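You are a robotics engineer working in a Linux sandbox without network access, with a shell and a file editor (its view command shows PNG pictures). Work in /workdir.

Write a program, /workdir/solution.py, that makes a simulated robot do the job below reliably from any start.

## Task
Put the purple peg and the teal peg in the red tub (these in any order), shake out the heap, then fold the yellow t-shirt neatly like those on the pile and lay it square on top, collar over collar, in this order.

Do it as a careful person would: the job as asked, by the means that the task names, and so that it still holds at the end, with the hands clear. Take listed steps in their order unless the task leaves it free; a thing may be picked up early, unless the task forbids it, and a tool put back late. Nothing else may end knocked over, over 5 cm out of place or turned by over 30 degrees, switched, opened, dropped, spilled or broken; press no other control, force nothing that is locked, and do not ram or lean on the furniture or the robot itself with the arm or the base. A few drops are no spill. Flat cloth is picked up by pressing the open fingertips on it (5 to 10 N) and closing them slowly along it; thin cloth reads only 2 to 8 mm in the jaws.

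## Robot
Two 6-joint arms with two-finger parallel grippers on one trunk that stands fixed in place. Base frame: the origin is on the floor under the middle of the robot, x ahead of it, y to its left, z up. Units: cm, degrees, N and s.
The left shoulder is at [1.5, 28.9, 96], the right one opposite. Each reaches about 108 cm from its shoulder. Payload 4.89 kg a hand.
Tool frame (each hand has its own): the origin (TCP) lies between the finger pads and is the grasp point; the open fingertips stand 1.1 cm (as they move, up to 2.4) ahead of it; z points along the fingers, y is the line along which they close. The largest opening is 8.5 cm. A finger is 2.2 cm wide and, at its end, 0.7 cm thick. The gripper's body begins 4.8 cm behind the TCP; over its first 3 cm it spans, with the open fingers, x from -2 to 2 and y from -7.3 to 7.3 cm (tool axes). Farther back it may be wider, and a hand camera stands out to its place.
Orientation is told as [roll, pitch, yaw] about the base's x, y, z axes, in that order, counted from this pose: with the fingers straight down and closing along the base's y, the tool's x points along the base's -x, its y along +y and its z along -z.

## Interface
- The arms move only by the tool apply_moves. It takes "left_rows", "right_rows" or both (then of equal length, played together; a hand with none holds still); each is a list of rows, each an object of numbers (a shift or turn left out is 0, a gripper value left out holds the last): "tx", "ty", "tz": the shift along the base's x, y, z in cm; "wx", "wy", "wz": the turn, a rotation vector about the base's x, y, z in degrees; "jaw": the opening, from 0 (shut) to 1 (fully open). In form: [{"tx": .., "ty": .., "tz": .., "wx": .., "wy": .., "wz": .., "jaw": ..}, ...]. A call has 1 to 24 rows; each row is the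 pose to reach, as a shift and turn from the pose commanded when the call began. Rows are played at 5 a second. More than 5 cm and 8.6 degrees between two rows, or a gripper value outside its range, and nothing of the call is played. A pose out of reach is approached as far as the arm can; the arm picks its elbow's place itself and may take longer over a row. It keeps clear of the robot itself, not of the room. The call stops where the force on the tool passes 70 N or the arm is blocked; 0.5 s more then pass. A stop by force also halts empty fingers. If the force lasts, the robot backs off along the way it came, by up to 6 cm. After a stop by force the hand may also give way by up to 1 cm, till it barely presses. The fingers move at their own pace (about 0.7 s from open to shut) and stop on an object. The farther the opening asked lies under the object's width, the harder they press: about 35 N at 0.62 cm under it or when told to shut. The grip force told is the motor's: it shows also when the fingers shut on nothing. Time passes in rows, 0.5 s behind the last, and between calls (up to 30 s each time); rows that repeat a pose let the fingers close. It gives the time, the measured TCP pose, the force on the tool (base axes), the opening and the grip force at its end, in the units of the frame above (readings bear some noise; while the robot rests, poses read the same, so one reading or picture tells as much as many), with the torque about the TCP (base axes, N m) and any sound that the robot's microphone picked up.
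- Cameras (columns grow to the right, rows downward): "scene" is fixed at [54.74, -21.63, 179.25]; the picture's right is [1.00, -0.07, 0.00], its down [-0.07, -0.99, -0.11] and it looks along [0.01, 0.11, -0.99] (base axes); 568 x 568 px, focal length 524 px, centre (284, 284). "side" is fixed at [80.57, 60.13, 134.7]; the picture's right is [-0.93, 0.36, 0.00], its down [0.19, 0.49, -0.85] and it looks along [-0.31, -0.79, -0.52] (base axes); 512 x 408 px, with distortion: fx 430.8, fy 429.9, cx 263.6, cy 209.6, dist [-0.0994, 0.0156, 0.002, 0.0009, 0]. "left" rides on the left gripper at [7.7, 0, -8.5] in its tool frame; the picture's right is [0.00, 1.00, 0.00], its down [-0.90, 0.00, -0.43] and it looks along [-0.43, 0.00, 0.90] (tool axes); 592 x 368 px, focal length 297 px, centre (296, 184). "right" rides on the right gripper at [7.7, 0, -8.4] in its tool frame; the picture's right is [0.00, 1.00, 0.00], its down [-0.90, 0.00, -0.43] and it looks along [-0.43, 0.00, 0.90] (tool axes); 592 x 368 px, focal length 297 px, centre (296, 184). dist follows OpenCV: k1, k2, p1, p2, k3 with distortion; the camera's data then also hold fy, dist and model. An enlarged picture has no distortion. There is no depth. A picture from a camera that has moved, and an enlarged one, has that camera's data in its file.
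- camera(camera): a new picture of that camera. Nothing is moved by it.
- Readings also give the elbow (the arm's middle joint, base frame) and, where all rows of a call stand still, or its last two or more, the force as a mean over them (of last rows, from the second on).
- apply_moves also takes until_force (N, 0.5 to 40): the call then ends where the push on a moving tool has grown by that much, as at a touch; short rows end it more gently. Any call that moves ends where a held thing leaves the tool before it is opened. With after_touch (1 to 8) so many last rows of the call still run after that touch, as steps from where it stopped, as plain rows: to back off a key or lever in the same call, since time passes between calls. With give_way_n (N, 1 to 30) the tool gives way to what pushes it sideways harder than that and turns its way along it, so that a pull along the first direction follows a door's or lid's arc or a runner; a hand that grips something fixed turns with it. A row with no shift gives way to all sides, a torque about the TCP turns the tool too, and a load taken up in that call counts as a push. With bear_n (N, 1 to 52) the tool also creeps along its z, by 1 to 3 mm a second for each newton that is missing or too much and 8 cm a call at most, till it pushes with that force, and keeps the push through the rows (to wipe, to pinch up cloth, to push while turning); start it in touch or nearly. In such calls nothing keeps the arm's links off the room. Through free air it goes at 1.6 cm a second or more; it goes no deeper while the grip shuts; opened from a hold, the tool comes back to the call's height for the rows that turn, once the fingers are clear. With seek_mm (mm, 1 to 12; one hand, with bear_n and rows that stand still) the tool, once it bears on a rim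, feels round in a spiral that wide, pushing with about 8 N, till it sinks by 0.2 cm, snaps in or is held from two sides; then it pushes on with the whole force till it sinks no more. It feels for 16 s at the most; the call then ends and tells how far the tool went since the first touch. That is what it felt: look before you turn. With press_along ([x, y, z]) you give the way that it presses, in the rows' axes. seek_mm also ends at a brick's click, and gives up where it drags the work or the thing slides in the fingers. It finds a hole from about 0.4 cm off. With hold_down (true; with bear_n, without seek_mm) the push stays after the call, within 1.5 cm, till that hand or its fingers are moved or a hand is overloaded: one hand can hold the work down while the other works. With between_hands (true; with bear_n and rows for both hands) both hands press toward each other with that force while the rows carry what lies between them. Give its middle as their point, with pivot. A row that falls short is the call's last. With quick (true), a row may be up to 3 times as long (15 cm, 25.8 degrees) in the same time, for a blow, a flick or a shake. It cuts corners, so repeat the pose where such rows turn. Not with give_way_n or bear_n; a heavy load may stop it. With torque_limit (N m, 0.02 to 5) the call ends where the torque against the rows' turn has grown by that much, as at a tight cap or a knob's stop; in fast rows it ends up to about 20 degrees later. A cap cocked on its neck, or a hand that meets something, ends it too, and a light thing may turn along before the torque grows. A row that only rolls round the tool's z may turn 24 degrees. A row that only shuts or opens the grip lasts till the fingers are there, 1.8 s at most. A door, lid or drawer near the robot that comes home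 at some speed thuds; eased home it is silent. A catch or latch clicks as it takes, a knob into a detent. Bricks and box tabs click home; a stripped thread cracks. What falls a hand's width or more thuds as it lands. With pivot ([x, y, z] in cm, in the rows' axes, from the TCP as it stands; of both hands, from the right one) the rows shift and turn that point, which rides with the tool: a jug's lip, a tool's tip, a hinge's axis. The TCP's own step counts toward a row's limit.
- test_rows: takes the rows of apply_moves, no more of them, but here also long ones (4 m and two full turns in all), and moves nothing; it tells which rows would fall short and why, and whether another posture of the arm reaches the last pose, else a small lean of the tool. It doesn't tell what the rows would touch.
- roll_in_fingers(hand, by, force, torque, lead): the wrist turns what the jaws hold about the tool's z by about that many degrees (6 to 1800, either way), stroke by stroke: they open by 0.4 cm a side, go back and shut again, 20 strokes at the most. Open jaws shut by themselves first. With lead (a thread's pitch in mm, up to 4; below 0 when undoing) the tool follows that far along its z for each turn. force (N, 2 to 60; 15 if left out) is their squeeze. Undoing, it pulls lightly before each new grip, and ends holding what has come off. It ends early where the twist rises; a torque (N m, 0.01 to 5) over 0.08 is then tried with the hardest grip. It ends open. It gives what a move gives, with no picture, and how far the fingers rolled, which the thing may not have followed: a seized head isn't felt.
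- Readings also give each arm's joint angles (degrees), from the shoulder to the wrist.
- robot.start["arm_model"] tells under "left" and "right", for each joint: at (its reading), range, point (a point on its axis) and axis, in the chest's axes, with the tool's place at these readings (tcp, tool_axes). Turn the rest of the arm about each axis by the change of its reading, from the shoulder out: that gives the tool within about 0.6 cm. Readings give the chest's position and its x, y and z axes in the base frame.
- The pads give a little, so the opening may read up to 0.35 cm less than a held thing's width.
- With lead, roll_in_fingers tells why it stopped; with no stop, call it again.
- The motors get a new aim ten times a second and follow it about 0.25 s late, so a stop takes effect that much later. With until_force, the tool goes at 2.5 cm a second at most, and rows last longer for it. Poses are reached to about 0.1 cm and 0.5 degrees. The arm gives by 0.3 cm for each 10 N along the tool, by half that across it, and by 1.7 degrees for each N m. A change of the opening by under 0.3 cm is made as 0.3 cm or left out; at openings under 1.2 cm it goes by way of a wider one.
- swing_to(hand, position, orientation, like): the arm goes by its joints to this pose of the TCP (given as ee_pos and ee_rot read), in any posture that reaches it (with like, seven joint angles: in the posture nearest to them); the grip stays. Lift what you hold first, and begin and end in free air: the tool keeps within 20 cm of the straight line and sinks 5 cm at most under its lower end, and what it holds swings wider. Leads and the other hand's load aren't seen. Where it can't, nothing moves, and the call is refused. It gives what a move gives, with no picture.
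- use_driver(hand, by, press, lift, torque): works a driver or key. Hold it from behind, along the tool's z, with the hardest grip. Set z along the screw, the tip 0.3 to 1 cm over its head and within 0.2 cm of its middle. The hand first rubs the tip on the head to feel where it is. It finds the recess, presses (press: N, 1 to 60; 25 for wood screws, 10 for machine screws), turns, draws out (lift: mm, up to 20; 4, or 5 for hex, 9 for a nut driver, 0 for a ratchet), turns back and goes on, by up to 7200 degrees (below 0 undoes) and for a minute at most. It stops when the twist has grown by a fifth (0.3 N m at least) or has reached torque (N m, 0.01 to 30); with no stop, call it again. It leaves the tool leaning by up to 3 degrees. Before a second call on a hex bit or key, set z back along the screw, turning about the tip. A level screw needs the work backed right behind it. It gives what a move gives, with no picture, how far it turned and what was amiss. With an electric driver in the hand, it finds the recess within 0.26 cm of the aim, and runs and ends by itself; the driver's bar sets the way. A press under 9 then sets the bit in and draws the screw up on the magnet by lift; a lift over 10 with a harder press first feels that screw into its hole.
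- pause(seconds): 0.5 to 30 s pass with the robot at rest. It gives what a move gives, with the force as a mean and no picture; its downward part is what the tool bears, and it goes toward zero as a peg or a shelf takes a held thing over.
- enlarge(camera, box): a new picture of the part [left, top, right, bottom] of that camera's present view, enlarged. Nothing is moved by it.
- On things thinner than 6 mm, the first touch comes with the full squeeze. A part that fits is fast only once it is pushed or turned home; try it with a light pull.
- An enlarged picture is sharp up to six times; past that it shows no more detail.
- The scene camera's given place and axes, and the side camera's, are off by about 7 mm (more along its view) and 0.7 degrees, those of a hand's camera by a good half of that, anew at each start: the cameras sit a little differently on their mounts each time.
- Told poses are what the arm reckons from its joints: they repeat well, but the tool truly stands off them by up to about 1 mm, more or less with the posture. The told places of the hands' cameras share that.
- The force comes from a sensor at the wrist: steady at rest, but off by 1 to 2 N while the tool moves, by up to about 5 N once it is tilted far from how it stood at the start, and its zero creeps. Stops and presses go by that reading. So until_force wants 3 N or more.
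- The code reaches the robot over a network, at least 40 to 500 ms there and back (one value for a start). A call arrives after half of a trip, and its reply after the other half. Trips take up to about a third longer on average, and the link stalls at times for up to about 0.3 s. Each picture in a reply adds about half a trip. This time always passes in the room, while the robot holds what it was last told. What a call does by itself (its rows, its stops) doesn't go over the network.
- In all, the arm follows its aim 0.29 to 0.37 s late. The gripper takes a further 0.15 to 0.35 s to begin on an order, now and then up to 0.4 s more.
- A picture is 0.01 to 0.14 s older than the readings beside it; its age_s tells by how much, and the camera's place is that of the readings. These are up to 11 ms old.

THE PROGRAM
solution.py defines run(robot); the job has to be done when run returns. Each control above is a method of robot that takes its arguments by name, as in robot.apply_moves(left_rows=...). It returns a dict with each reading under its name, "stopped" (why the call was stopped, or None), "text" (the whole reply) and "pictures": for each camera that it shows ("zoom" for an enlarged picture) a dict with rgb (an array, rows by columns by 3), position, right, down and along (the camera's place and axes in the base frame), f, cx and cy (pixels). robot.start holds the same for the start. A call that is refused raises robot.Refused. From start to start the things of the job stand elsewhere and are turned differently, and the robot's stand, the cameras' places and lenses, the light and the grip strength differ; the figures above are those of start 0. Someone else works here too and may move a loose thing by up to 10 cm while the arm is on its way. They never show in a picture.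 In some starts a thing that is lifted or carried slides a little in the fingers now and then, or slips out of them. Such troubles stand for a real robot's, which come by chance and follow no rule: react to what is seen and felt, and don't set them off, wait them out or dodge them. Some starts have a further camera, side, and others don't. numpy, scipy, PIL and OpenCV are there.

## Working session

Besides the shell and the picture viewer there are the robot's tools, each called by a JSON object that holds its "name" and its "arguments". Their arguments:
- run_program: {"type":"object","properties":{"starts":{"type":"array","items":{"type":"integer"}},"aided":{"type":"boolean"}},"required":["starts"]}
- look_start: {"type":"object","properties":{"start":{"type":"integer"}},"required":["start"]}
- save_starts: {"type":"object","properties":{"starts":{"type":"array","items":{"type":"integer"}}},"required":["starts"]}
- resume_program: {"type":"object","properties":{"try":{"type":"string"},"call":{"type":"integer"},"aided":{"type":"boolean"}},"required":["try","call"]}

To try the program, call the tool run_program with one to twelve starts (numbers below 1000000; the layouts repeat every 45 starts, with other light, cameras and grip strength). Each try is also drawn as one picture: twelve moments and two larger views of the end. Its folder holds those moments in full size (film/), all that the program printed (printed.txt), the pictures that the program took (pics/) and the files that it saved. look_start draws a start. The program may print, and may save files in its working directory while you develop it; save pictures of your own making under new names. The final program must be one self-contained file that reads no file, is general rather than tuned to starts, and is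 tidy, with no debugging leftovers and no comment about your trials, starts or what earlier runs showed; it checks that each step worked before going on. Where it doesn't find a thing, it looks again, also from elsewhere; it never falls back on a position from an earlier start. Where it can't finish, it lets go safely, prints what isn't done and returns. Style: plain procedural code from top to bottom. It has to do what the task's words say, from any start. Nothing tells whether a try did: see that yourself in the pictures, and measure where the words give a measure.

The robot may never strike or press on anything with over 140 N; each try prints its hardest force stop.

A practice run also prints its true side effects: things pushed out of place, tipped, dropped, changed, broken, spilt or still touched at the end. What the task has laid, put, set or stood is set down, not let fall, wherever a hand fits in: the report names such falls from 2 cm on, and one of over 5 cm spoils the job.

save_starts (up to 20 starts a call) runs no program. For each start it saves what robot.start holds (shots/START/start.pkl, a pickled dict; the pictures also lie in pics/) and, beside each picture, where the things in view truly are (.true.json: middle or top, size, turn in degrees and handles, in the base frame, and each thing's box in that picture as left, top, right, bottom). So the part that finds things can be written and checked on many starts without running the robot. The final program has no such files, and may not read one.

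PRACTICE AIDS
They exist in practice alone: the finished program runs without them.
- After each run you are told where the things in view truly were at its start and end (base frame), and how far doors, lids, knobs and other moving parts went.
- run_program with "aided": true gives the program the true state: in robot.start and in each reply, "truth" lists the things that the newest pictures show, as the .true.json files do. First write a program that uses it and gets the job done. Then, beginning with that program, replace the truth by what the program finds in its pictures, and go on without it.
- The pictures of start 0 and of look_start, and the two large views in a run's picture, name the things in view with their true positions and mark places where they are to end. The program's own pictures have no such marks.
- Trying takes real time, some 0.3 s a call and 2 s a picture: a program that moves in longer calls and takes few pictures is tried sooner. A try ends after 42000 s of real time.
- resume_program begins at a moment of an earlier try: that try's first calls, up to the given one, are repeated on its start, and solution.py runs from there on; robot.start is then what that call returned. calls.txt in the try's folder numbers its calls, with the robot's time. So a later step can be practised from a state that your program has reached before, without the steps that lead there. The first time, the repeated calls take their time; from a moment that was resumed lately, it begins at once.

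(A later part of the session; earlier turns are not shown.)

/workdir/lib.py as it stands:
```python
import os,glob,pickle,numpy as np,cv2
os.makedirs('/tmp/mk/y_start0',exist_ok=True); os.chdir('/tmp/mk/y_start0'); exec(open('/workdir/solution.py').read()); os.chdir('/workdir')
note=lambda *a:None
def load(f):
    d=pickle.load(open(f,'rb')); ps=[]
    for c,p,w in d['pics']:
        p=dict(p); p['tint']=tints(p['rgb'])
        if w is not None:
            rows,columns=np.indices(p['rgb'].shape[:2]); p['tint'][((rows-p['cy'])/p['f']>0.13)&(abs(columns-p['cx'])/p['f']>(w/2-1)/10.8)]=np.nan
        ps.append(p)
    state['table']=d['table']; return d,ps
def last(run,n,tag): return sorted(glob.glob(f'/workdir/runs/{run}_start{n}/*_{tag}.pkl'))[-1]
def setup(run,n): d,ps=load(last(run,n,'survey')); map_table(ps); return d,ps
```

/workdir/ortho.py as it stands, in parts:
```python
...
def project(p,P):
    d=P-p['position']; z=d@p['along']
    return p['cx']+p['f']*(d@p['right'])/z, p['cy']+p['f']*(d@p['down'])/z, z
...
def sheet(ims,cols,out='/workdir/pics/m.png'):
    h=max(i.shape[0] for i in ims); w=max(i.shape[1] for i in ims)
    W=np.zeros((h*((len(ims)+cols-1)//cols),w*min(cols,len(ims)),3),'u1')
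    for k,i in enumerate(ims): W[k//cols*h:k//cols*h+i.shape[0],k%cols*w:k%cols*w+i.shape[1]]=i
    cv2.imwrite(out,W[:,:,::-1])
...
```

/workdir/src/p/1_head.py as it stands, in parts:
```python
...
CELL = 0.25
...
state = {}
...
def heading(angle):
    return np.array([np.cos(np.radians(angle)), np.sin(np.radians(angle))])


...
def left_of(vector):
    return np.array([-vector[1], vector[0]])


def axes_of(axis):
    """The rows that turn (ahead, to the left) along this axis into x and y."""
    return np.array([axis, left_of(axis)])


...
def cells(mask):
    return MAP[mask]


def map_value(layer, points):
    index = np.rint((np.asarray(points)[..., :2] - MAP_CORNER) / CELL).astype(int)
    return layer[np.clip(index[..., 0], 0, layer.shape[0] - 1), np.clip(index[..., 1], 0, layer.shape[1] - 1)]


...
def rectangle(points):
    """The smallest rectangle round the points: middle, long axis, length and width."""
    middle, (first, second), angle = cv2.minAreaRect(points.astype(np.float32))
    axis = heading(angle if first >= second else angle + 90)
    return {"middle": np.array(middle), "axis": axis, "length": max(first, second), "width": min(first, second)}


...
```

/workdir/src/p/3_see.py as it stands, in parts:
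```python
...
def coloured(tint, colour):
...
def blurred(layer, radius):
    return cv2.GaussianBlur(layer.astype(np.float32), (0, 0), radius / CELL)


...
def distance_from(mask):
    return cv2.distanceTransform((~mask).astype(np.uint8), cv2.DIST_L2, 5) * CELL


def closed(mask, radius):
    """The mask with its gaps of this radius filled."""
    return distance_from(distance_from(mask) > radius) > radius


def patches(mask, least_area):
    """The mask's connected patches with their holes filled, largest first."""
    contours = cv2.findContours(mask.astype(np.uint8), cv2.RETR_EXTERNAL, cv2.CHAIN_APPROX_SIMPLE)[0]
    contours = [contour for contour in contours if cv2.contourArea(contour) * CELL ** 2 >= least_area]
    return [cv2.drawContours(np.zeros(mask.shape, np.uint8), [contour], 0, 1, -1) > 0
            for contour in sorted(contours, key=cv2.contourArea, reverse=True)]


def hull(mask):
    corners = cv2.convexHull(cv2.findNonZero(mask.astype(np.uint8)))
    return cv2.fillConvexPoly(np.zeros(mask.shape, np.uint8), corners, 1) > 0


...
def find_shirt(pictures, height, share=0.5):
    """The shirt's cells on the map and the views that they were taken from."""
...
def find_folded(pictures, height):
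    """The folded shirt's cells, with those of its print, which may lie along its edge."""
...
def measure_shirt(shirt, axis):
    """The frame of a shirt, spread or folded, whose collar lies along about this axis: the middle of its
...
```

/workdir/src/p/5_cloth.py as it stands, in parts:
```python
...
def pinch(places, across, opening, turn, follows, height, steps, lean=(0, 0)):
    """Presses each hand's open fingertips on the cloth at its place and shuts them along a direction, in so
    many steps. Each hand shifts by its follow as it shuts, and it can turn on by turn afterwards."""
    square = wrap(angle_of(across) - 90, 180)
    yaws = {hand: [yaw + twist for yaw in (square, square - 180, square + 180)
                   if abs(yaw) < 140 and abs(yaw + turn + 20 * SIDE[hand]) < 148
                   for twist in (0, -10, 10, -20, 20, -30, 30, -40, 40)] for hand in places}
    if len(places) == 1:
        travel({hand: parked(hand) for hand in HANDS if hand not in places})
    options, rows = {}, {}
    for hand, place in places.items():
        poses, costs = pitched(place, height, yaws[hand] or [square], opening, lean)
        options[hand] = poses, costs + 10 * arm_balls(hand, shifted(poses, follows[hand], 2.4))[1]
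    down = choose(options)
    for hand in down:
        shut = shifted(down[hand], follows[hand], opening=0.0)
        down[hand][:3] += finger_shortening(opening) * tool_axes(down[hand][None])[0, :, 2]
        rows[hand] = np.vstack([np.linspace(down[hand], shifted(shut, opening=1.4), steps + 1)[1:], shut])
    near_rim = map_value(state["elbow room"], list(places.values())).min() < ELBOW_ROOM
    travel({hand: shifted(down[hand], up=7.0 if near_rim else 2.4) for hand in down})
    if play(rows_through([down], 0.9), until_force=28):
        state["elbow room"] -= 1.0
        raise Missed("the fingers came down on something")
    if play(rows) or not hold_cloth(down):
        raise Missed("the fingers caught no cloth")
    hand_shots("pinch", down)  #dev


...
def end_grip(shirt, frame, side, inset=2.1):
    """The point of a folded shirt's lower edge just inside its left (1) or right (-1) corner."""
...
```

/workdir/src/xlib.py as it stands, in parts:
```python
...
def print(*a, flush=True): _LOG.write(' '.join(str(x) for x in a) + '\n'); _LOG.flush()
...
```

```bash
cd /workdir; cat > /tmp/tugdata.py <<'EOF'
import re,glob,sys,pickle,numpy as np
exec(open('/workdir/lib.py').read())
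out=[]
for run in sys.argv[1].split(','):
 for dn in sorted(glob.glob(f'/workdir/runs/{run}_start*')):
  n=dn.split('start')[-1]; fs=sorted(glob.glob(dn+'/*_laid.pkl'))
  if not fs: continue
  setup(run,n)
  tugs=[np.array([float(x) for x in re.findall(r'-?\d+\.?\d*',l)]) for l in open(dn+'/log.txt') if l.startswith('TUG')]
  for i,f in enumerate(fs):
    d,ps=load(f); pile=d['pile']
    m=find_folded(ps,pile['height']+1.2)
    out.append(dict(run=run,n=n,i=i,pile=pile,mask=np.packbits(m),tug=tugs[i] if i<len(tugs) else None,truth=d['truth'],table=d['table']))
pickle.dump(out,open('/tmp/tugdata.pkl','wb')); print(len(out))
EOF
python3 /tmp/tugdata.py 018,019,020,021
cat > /tmp/tug2.py <<'EOF'
exec(open('/workdir/lib.py').read())
np.set_printoptions(precision=1,suppress=True,linewidth=220,floatmode='fixed',sign=' ')
D=pickle.load(open('/tmp/tugdata.pkl','rb'))
dirs=heading(np.arange(0,360,22.5)).T
S=[]
for d in D:
    m=np.unpackbits(d['mask']).reshape(480,600)>0; p=d['pile']
    fr=measure_shirt(m,p['axis']); r=rectangle(cells(m))
    P=(cells(m)-fr['middle'])@axes_of(fr['axis']).T
    S.append((P@dirs.T).max(0))
S=np.array(S); print(np.arange(0,360,22.5)); print(S.mean(0)); print(S.std(0))
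for R in (2,3,4,5): print(R, S.mean(0)-(abs(dirs)@(np.array([11.45,9.45])-R)+R))
print([ (round(d['pile']['length'],1),round(d['pile']['width'],1)) for d in D][:20])
EOF
python3 /tmp/tug2.py
```

```text
61
[   0.0   22.5   45.0   67.5   90.0  112.5  135.0  157.5  180.0  202.5  225.0  247.5  270.0  292.5  315.0  337.5]
[ 11.5  12.8  13.2  12.1   9.7  10.4  11.7  11.7  11.7  12.9  12.7  10.8   9.6  11.4  12.3  12.1]
[ 0.6  0.9  0.8  0.6  0.7  0.6  0.8  0.7  0.5  0.8  0.8  0.7  0.6  0.8  0.8  0.8]
2 [ 0.1 -0.8 -0.7 -0.4  0.3 -2.1 -2.2 -1.9  0.2 -0.7 -1.3 -1.7  0.2 -1.1 -1.7 -1.5]
3 [ 0.1 -0.5 -0.3 -0.1  0.3 -1.8 -1.8 -1.6  0.2 -0.4 -0.9 -1.4  0.2 -0.8 -1.2 -1.2]
4 [ 0.1 -0.1  0.1  0.2  0.3 -1.4 -1.4 -1.3  0.2 -0.1 -0.5 -1.1  0.2 -0.5 -0.8 -0.9]
5 [ 0.1  0.2  0.5  0.6  0.3 -1.1 -1.0 -1.0  0.2  0.2 -0.0 -0.8  0.2 -0.2 -0.4 -0.5]
[(np.float64(20.2), np.float64(16.4)), (np.float64(21.2), np.float64(17.5)), (np.float64(21.4), np.float64(17.4)), (np.float64(20.7), np.float64(17.2)), (np.float64(20.9), np.float64(17.5)), (np.float64(21.2), np.float64(17.4)), (np.float64(20.9), np.float64(17.2)), (np.float64(21.4), np.float64(17.6)), (np.float64(20.8), np.float64(17.3)), (np.float64(20.5), np.float64(16.8)), (np.float64(20.3), np.float64(16.9)), (np.float64(21.2), np.float64(17.4)), (np.float64(21.2), np.float64(17.4)), (np.float64(20.7), np.float64(17.1)), (np.float64(20.9), np.float64(17.4)), (np.float64(20.9), np.float64(17.2)), (np.float64(20.9), np.float64(17.2)), (np.float64(20.8), np.float64(17.3)), (np.float64(21.0), np.float64(17.4)), (np.float64(20.7), np.float64(17.3))]
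```

```bash
cd /workdir; cat > /tmp/tug3.py <<'EOF'
exec(open('/workdir/lib.py').read())
from scipy.optimize import least_squares
np.set_printoptions(precision=1,suppress=True,linewidth=220,floatmode='fixed',sign=' ')
D=pickle.load(open('/tmp/tugdata.pkl','rb'))
dirs=heading(np.arange(0,360,22.5)).T
def hullpts(P): return cv2.convexHull(P.astype('f4'))[:,0].astype(float)
def model(H,mid,g,d,centre,spread,fade):
    r=g-mid-[centre,0]; th=(r[0]*d[1]-r[1]*d[0])/(r@r+spread**2)
    q=H-g; u=d+th*np.column_stack([-q[:,1],q[:,0]])
    return H+u*(1-fade*np.minimum(np.linalg.norm(q,axis=1)/15,1))[:,None]
cases=[]
for a,b in zip(D,D[1:]):
    if a['tug'] is None or b['n']!=a['n']: continue
    p=a['pile']; R=axes_of(p['axis']); t=a['tug']; side=int(t[0]); held=t[3:10]; end=t[10:17]
    m=np.unpackbits(a['mask']).reshape(480,600)>0; m2=np.unpackbits(b['mask']).reshape(480,600)>0
    laid=measure_shirt(m,p['axis']); g=R@(end_grip(m,laid,side,2.3)-p['middle'])
    P=(cells(m)-p['middle'])@R.T; P2=(cells(m2)-p['middle'])@R.T
    cases.append((a['n'],side,hullpts(P),P.mean(0),g,R@(end[:2]-held[:2]),R@laid['axis'],(P2@dirs.T).max(0)))
def res(x,verbose=False):
    out=[]
    for n,side,H,mid,g,way,ax,S2 in cases:
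        d=way+x[0]*ax+x[4]*side*left_of(ax)
        e=(model(H,mid,g,d,x[1],x[2],x[3])@dirs.T).max(0)-S2; out.append(e)
        if verbose: print(n,side,'way',way,'rms %.2f'%np.sqrt((e**2).mean()),'null %.2f'%np.sqrt((((H@dirs.T).max(0)-S2)**2).mean()),e)
    return np.concatenate(out)
s=least_squares(res,[0.9,0,8,0.2,0],loss='soft_l1',f_scale=.5); print(np.round(s.x,2).tolist(),np.sqrt((res(s.x,True)**2).mean()))
for x in ([0.9,0,8,0.2,0],[0.9,2.5,8,0.2,0],[0.9,2.5,8,0.0,0],[0.9,0,8,0.0,0]): print(x,np.sqrt((res(x)**2).mean()))
EOF
python3 /tmp/tug3.py
```

```text
497 1 way [-3.1  0.0] rms 0.39 null 1.08 [-0.3  0.5  0.2 -0.3 -0.6 -0.1  0.1  0.4  0.7  0.5  0.5  0.5 -0.1  0.2 -0.2 -0.2]
498 1 way [-3.1  1.0] rms 0.54 null 1.07 [-0.2 -0.3 -0.2 -0.4  0.1  0.1  0.5  0.7  0.3  0.0 -0.0  0.1 -0.0 -0.7 -1.1 -1.3]
506 1 way [-1.5  3.5] rms 0.83 null 2.03 [ 1.2  0.9  0.4  0.5 -0.1 -1.0 -0.7 -0.5 -0.3 -0.3  0.4  1.2  1.0  1.0  1.3  1.0]
514 1 way [-3.8  0.7] rms 0.44 null 1.40 [-0.2  0.6  0.3 -0.0 -0.5  0.2  0.4  0.6  0.4  0.1  0.4  0.3  0.4 -0.4 -0.8 -0.6]
516 1 way [-3.5  0.4] rms 0.46 null 1.64 [ 0.9  0.8  0.9  0.3 -0.4 -0.1 -0.1  0.1  0.0  0.0  0.1  0.3  0.2  0.1 -0.0  0.8]
520 1 way [-4.2  3.0] rms 0.95 null 2.45 [ 0.1  0.6 -0.0 -0.5 -1.0 -0.7 -0.3 -0.1 -0.3 -0.1  0.3  0.7 -0.8 -2.0 -2.1 -1.5]
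520 -1 way [-1.5 -2.5] rms 1.24 null 0.96 [ 0.1  0.1  0.2  0.2  0.3  0.1 -0.2 -0.1  1.4  3.7  2.8  0.4 -0.1  0.2  0.4  0.2]
524 1 way [-4.7  0.8] rms 0.96 null 2.11 [ 0.1  1.7  0.8 -0.4 -1.3 -0.0 -0.2 -0.3  1.0  1.1  0.7  0.4  0.2 -0.4 -1.2 -2.2]
525 1 way [-1.6  4.7] rms 0.53 null 1.81 [ 1.0  0.3  0.3  0.6  0.6 -0.0  0.1  0.4  0.2 -0.3  0.0  0.8  0.8 -0.6  0.2  0.8]
526 1 way [-3.3  1.2] rms 0.54 null 1.92 [ 0.4  0.7  0.2 -0.4 -0.9 -0.5 -0.6 -0.3 -1.0 -1.0 -0.4  0.1 -0.1  0.1 -0.2 -0.2]
526 -1 way [-1.6 -1.5] rms 1.78 null 1.38 [ 0.9  0.6  0.7  0.8  0.6 -0.3 -0.4 -0.5  1.0  4.7  4.4  2.2 -0.0  0.2  0.0  0.6]
528 1 way [-1.6  2.5] rms 0.46 null 1.44 [ 0.1  0.6  0.5 -0.0 -0.3 -0.5 -0.4 -0.2  0.3 -0.8 -0.8 -0.4  0.5  0.4  0.1  0.5]
529 1 way [-7.6  2.0] rms 1.05 null 3.84 [ 0.9  0.9  0.5  0.1 -0.4 -0.7 -0.9 -0.4 -1.7 -1.3 -0.2  0.7 -0.3 -0.8 -2.4 -1.6]
529 -1 way [-1.6 -2.5] rms 0.66 null 0.66 [-0.6 -1.0 -0.6 -0.2 -0.3 -0.6  0.0  0.6  0.5  0.7  1.1  1.3  0.8 -0.3 -0.0  0.2]
[0.63, -0.58, 10.14, 0.47, 0.31] 0.8621538398989075
[0.9, 0, 8, 0.2, 0] 0.9513953948540322
[0.9, 2.5, 8, 0.2, 0] 0.9518078273638487
[0.9, 2.5, 8, 0.0, 0] 1.1367011391137678
[0.9, 0, 8, 0.0, 0] 1.1317771402085122
```

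```bash
cd /workdir; cat > /tmp/tug4.py <<'EOF'
import sys
exec(open('/workdir/lib.py').read())
from ortho import sheet
def frame_pts(c,ax,s,hw=16,hl=17):
    v,u=np.indices((2*hl*s,2*hw*s)); return c+((hl-v/s)[...,None]*ax+(hw-u/s)[...,None]*left_of(ax))
def frame_view(p,W,z):
    r=np.dstack([W,np.full(W.shape[:2],z)])-p['position']; d=r@p['along']
    return cv2.remap(p['rgb'],(p['cx']+p['f']*(r@p['right'])/d).astype('f4'),(p['cy']+p['f']*(r@p['down'])/d).astype('f4'),cv2.INTER_CUBIC)
ims=[]
run=sys.argv[1]
for n in sys.argv[2].split(','):
    setup(run,n)
    for f in sorted(glob.glob(f'/workdir/runs/{run}_start{n}/*_laid.pkl')):
        d,ps=load(f); p=d['pile']; m=find_folded(ps,p['height']+1.2); W=frame_pts(p['middle'],p['axis'],8)
        mm=map_value(m,W).astype('u1')
        for q in ps:
            im=frame_view(q,W,d['table']+p['height']+1.2).copy()
            cv2.drawContours(im,cv2.findContours(mm,cv2.RETR_EXTERNAL,cv2.CHAIN_APPROX_NONE)[0],-1,(255,0,255),1)
            cv2.putText(im,n,(3,12),0,.42,(200,0,200)); ims.append(im)
sheet(ims,6)
EOF
python3 /tmp/tug4.py 021 520,526,529,514,516,524
```

```text
(no output)
```

View /workdir/pics/m.png

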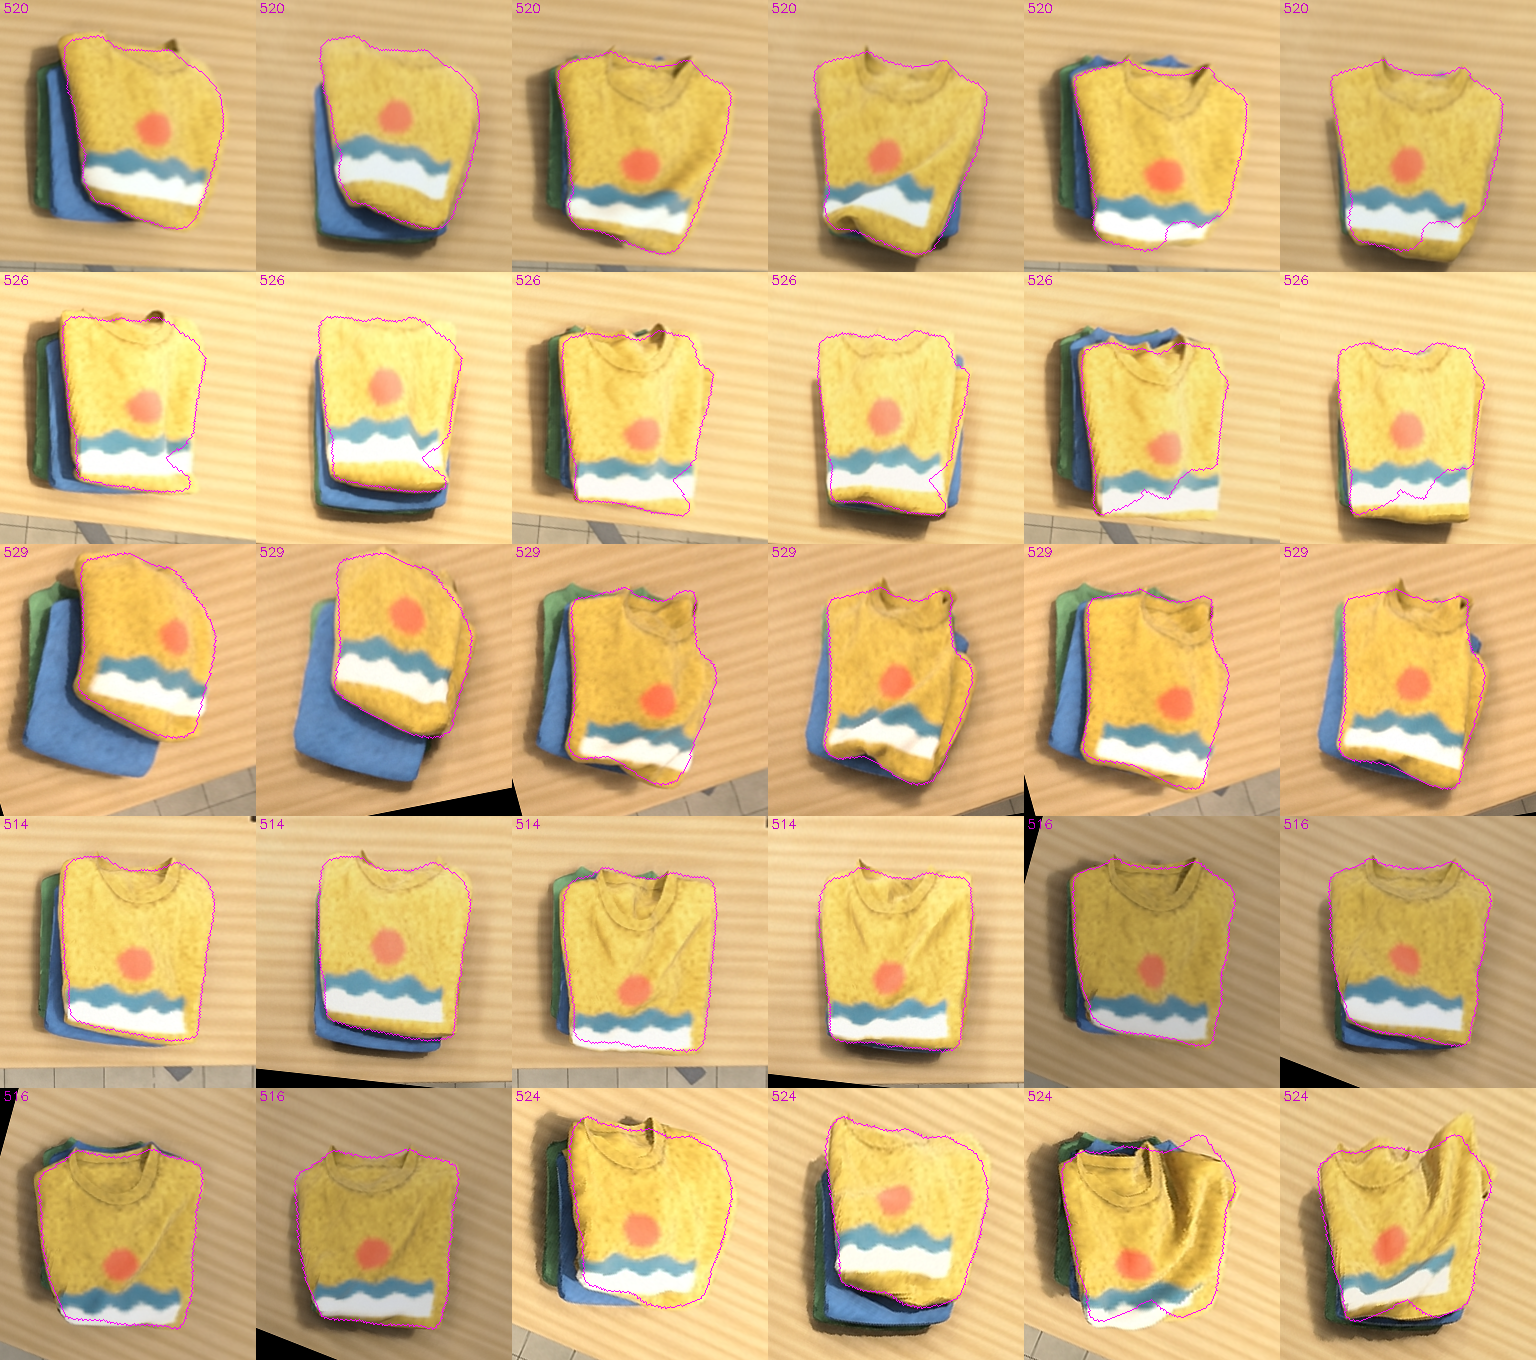

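```bash
cd /workdir; cat > /tmp/tug5.py <<'EOF'
import sys
exec(open('/workdir/lib.py').read())
from ortho import sheet
exec(open('/tmp/tug4.py').read().split('ims=[]')[0].split('from ortho import sheet')[1])
def find_folded2(pictures, height):
    shirt, views = find_shirt(pictures, height)
    away = distance_from(hull(shirt))
    votes = 0
    for picture, view in zip(pictures, views):
        painted = coloured(view, "white") & (view[..., 2] > -0.1) & (state["elbow room"] > 2) & (away < 6)
        cloth = (away < 11) & (blurred(coloured(view, "yellow") | painted, 0.2) > 0.5)
        votes += sum(patches(closed(cloth, 1.8), 60)[:1])
    return patches(blurred(votes + 0.1 * shirt, 0.5) > len(views) / 2, 60)[0]
ims=[];N=0
for run in sys.argv[1].split(','):
  for dn in sorted(glob.glob(f'/workdir/runs/{run}_start*')):
    n=dn.split('start')[-1]
    try: setup(run,n)
    except Exception: continue
    for f in sorted(glob.glob(dn+'/*_laid.pkl')+glob.glob(dn+'/*_bundle.pkl')):
        d,ps=load(f); p=d['pile']; h=1.2+(p['height'] if 'laid' in f else 0)
        try: m=find_folded(ps,h); m2=find_folded2(ps,h)
        except Exception as e: print(f,e); continue
        N+=1
        if (m!=m2).sum()*CELL**2>3:
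          print(f,(m!=m2).sum()*CELL**2)
          W=frame_pts(cells(m2).mean(0),p['axis'],6,20,20)
          for q in ps:
            im=frame_view(q,W,d['table']+h).copy()
            for mm,c in ((m2,(0,0,255)),(m,(255,0,255))): cv2.drawContours(im,cv2.findContours(map_value(mm,W).astype('u1'),cv2.RETR_EXTERNAL,cv2.CHAIN_APPROX_NONE)[0],-1,c,1)
            cv2.putText(im,n+f[-11:-4],(3,12),0,.42,(200,0,200)); ims.append(im)
print(N); sheet(ims,6)
EOF
python3 /tmp/tug5.py 016,017,018,019,020,021
```

```text
/workdir/runs/016_start273/21_laid.pkl 15.3125
/workdir/runs/017_start26/21_laid.pkl 7.9375
/workdir/runs/017_start26/28_laid.pkl 5.8125
/workdir/runs/017_start27/21_laid.pkl 16.3125
/workdir/runs/017_start29/27_laid.pkl 17.5
/workdir/runs/017_start318/26_laid.pkl 10.9375
/workdir/runs/017_start326/21_laid.pkl 4.6875
/workdir/runs/017_start335/31_laid.pkl 30.625
/workdir/runs/018_start363/20_laid.pkl 3.25
/workdir/runs/018_start371/23_laid.pkl 4.6875
/workdir/runs/018_start385/21_laid.pkl 14.125
/workdir/runs/018_start386/23_laid.pkl 4.6875
/workdir/runs/019_start407/24_laid.pkl 9.8125
/workdir/runs/019_start431/21_laid.pkl 4.625
/workdir/runs/019_start434/20_laid.pkl 4.0625
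/workdir/runs/020_start31/23_laid.pkl 7.125
/workdir/runs/020_start475/21_laid.pkl 10.9375
/workdir/runs/020_start476/25_laid.pkl 5.6875
/workdir/runs/021_start497/22_laid.pkl 7.9375
/workdir/runs/021_start497/23_laid.pkl 8.3125
/workdir/runs/021_start498/20_laid.pkl 8.75
/workdir/runs/021_start498/21_laid.pkl 9.0
/workdir/runs/021_start520/23_laid.pkl 18.6875
/workdir/runs/021_start524/22_laid.pkl 11.6875
/workdir/runs/021_start526/20_laid.pkl 7.4375
/workdir/runs/021_start526/21_laid.pkl 6.6875
/workdir/runs/021_start526/22_laid.pkl 46.6875
/workdir/runs/021_start528/22_laid.pkl 7.875
239
```

View /workdir/pics/m.png

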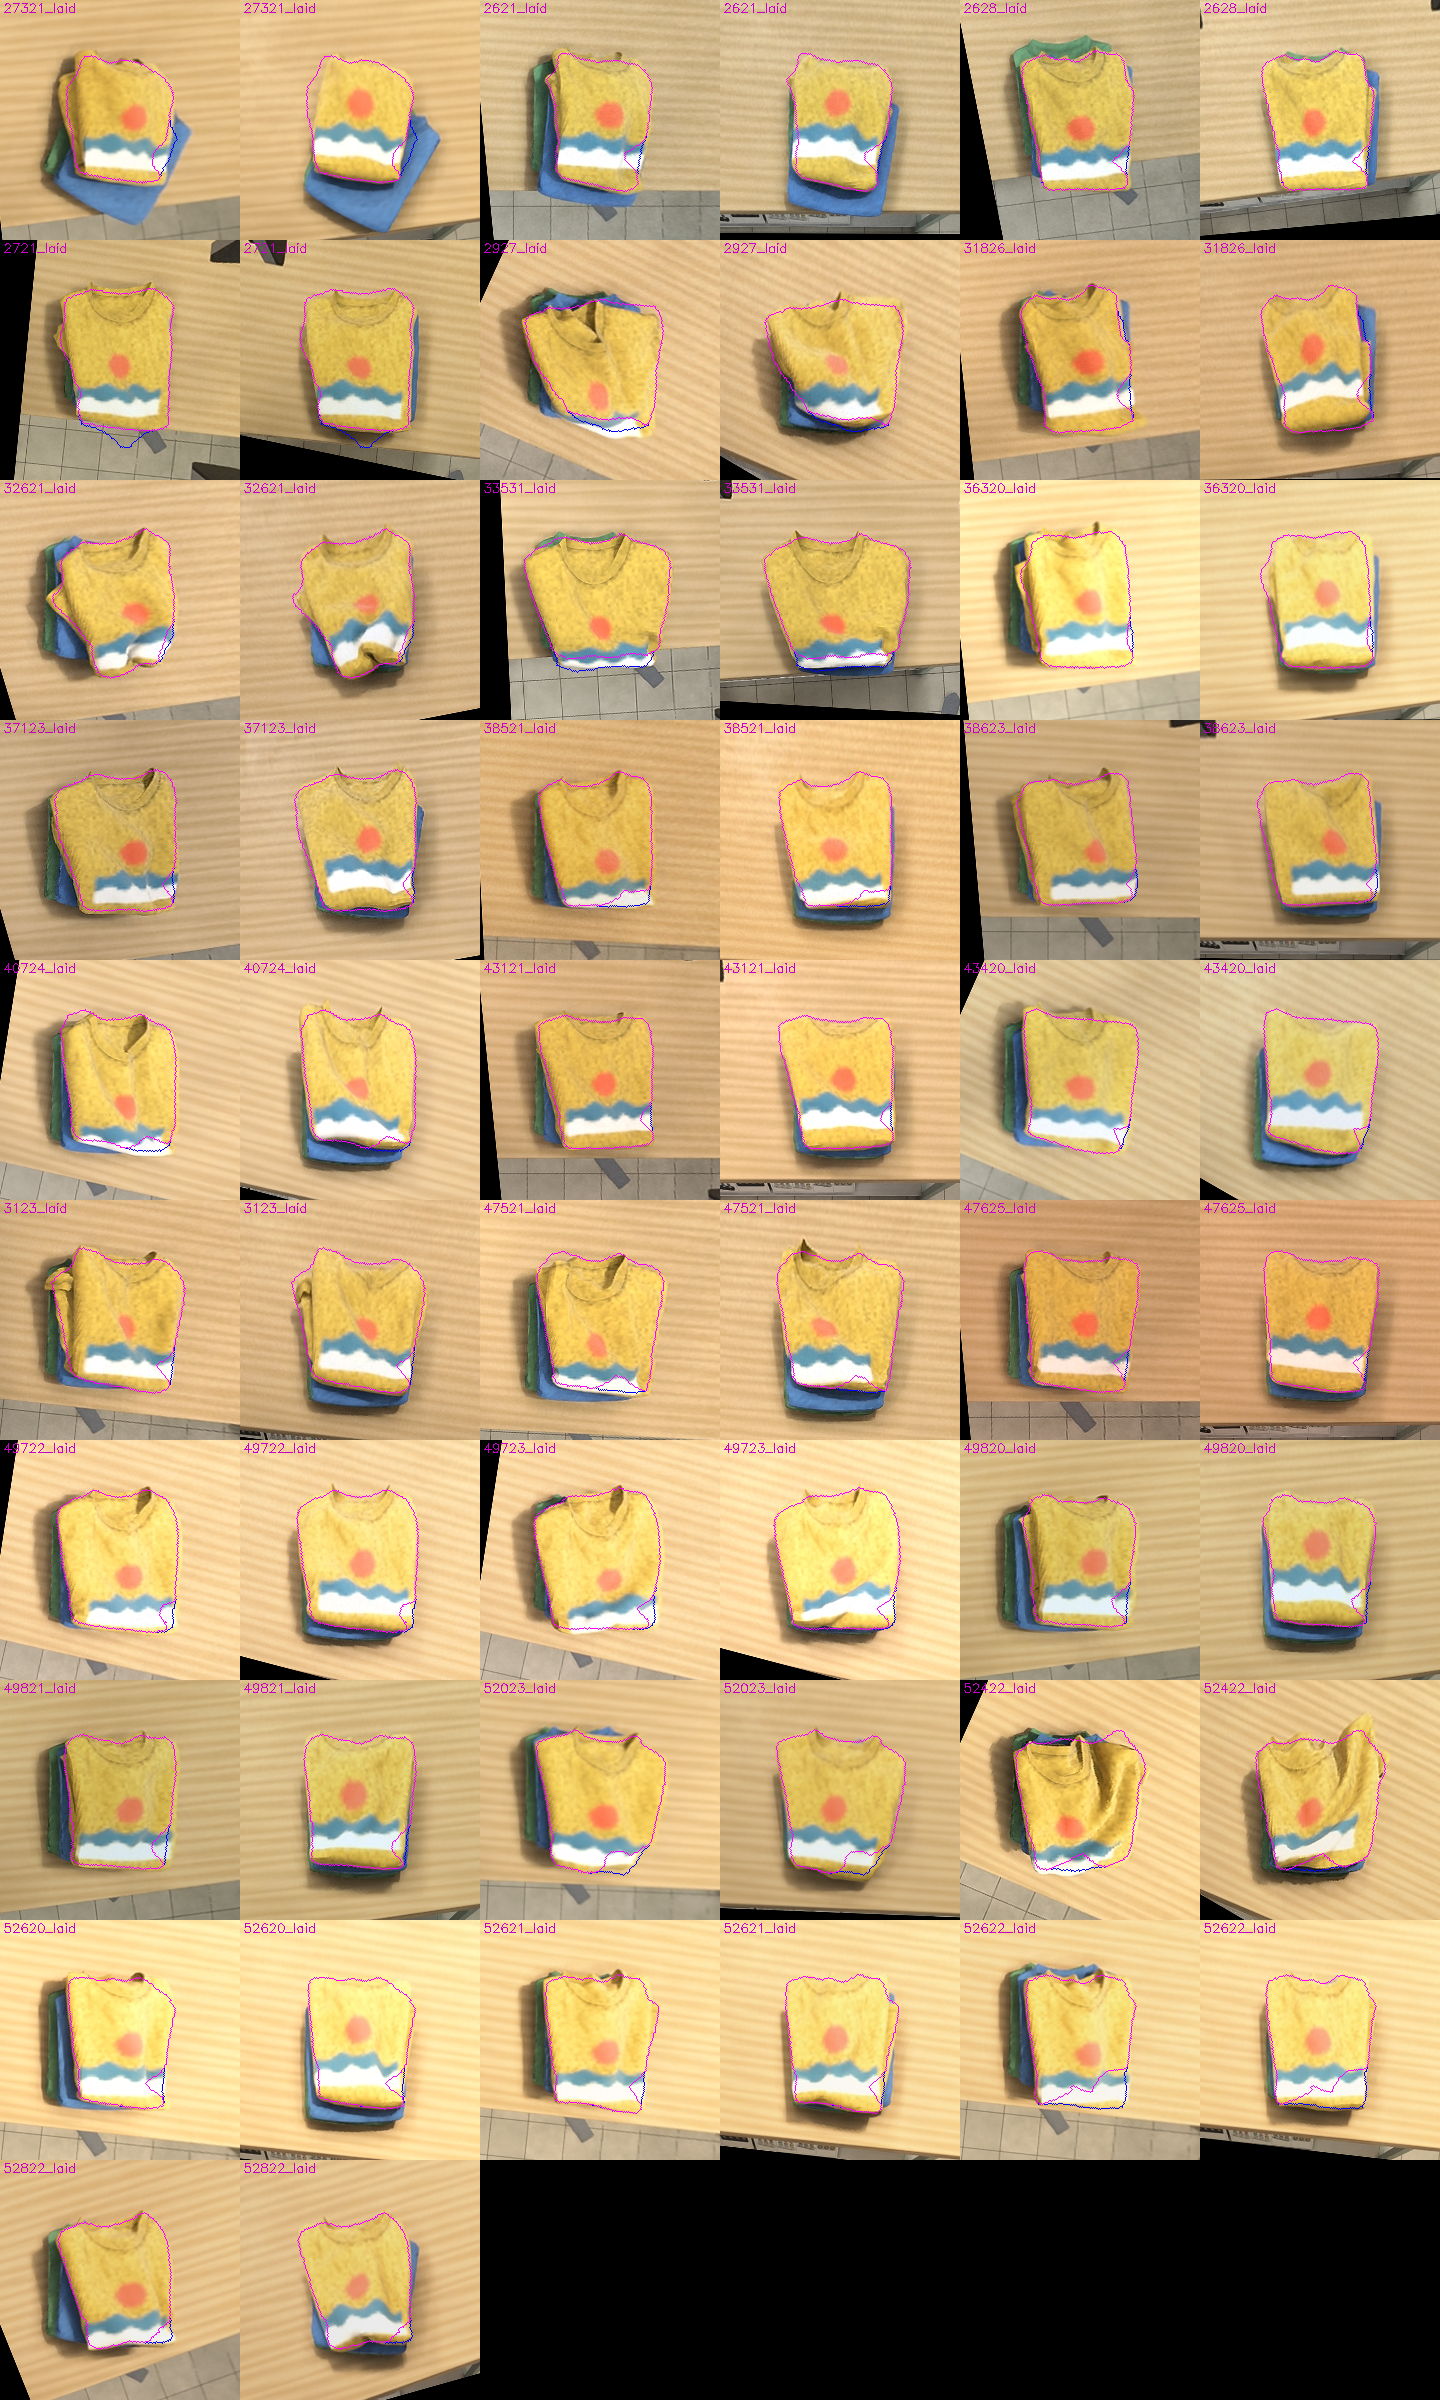

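```bash
cd /workdir; python3 - <<'EOF'
s=open('/tmp/tug5.py').read()
s=s.replace('''painted = coloured(view, "white") & (view[..., 2] > -0.1) & (state["elbow room"] > 2) & (away < 6)''','''white = coloured(view, "white") & (state["elbow room"] > 2) & (away < 6)
        painted = white & (view[..., 2] > view[white, 2].max(initial=0.1) - 0.2)''')
open('/tmp/tug5.py','w').write(s)
EOF
python3 /tmp/tug5.py 016,017,018,019,020,021
```

```text
/workdir/runs/016_start273/21_laid.pkl 6.5
/workdir/runs/017_start26/21_laid.pkl 7.5
/workdir/runs/017_start26/28_laid.pkl 5.875
/workdir/runs/017_start28/28_laid.pkl 12.375
/workdir/runs/017_start29/20_laid.pkl 3.0625
/workdir/runs/017_start29/27_laid.pkl 17.8125
/workdir/runs/017_start318/26_laid.pkl 8.6875
/workdir/runs/017_start323/28_laid.pkl 16.5625
/workdir/runs/017_start326/21_laid.pkl 3.625
/workdir/runs/017_start326/28_laid.pkl 3.5625
/workdir/runs/017_start335/31_laid.pkl 21.5
/workdir/runs/017_start337/28_laid.pkl 3.625
/workdir/runs/018_start369/15_bundle.pkl 5.4375
/workdir/runs/018_start371/23_laid.pkl 4.5625
/workdir/runs/018_start385/21_laid.pkl 14.9375
/workdir/runs/018_start386/23_laid.pkl 4.125
/workdir/runs/019_start407/24_laid.pkl 10.5625
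/workdir/runs/019_start416/28_laid.pkl 6.9375
/workdir/runs/019_start431/21_laid.pkl 4.4375
/workdir/runs/019_start434/20_laid.pkl 4.125
/workdir/runs/020_start31/23_laid.pkl 6.5625
/workdir/runs/020_start461/20_laid.pkl 8.75
/workdir/runs/020_start461/27_laid.pkl 6.875
/workdir/runs/020_start475/21_laid.pkl 11.9375
/workdir/runs/020_start476/25_laid.pkl 5.875
/workdir/runs/021_start497/22_laid.pkl 7.9375
/workdir/runs/021_start497/23_laid.pkl 8.3125
/workdir/runs/021_start498/20_laid.pkl 9.0
/workdir/runs/021_start498/21_laid.pkl 9.25
/workdir/runs/021_start520/23_laid.pkl 19.0625
/workdir/runs/021_start524/22_laid.pkl 12.1875
/workdir/runs/021_start526/20_laid.pkl 7.4375
/workdir/runs/021_start526/21_laid.pkl 6.6875
/workdir/runs/021_start526/22_laid.pkl 46.6875
/workdir/runs/021_start528/22_laid.pkl 8.5
/workdir/runs/021_start528/23_laid.pkl 3.625
239
```

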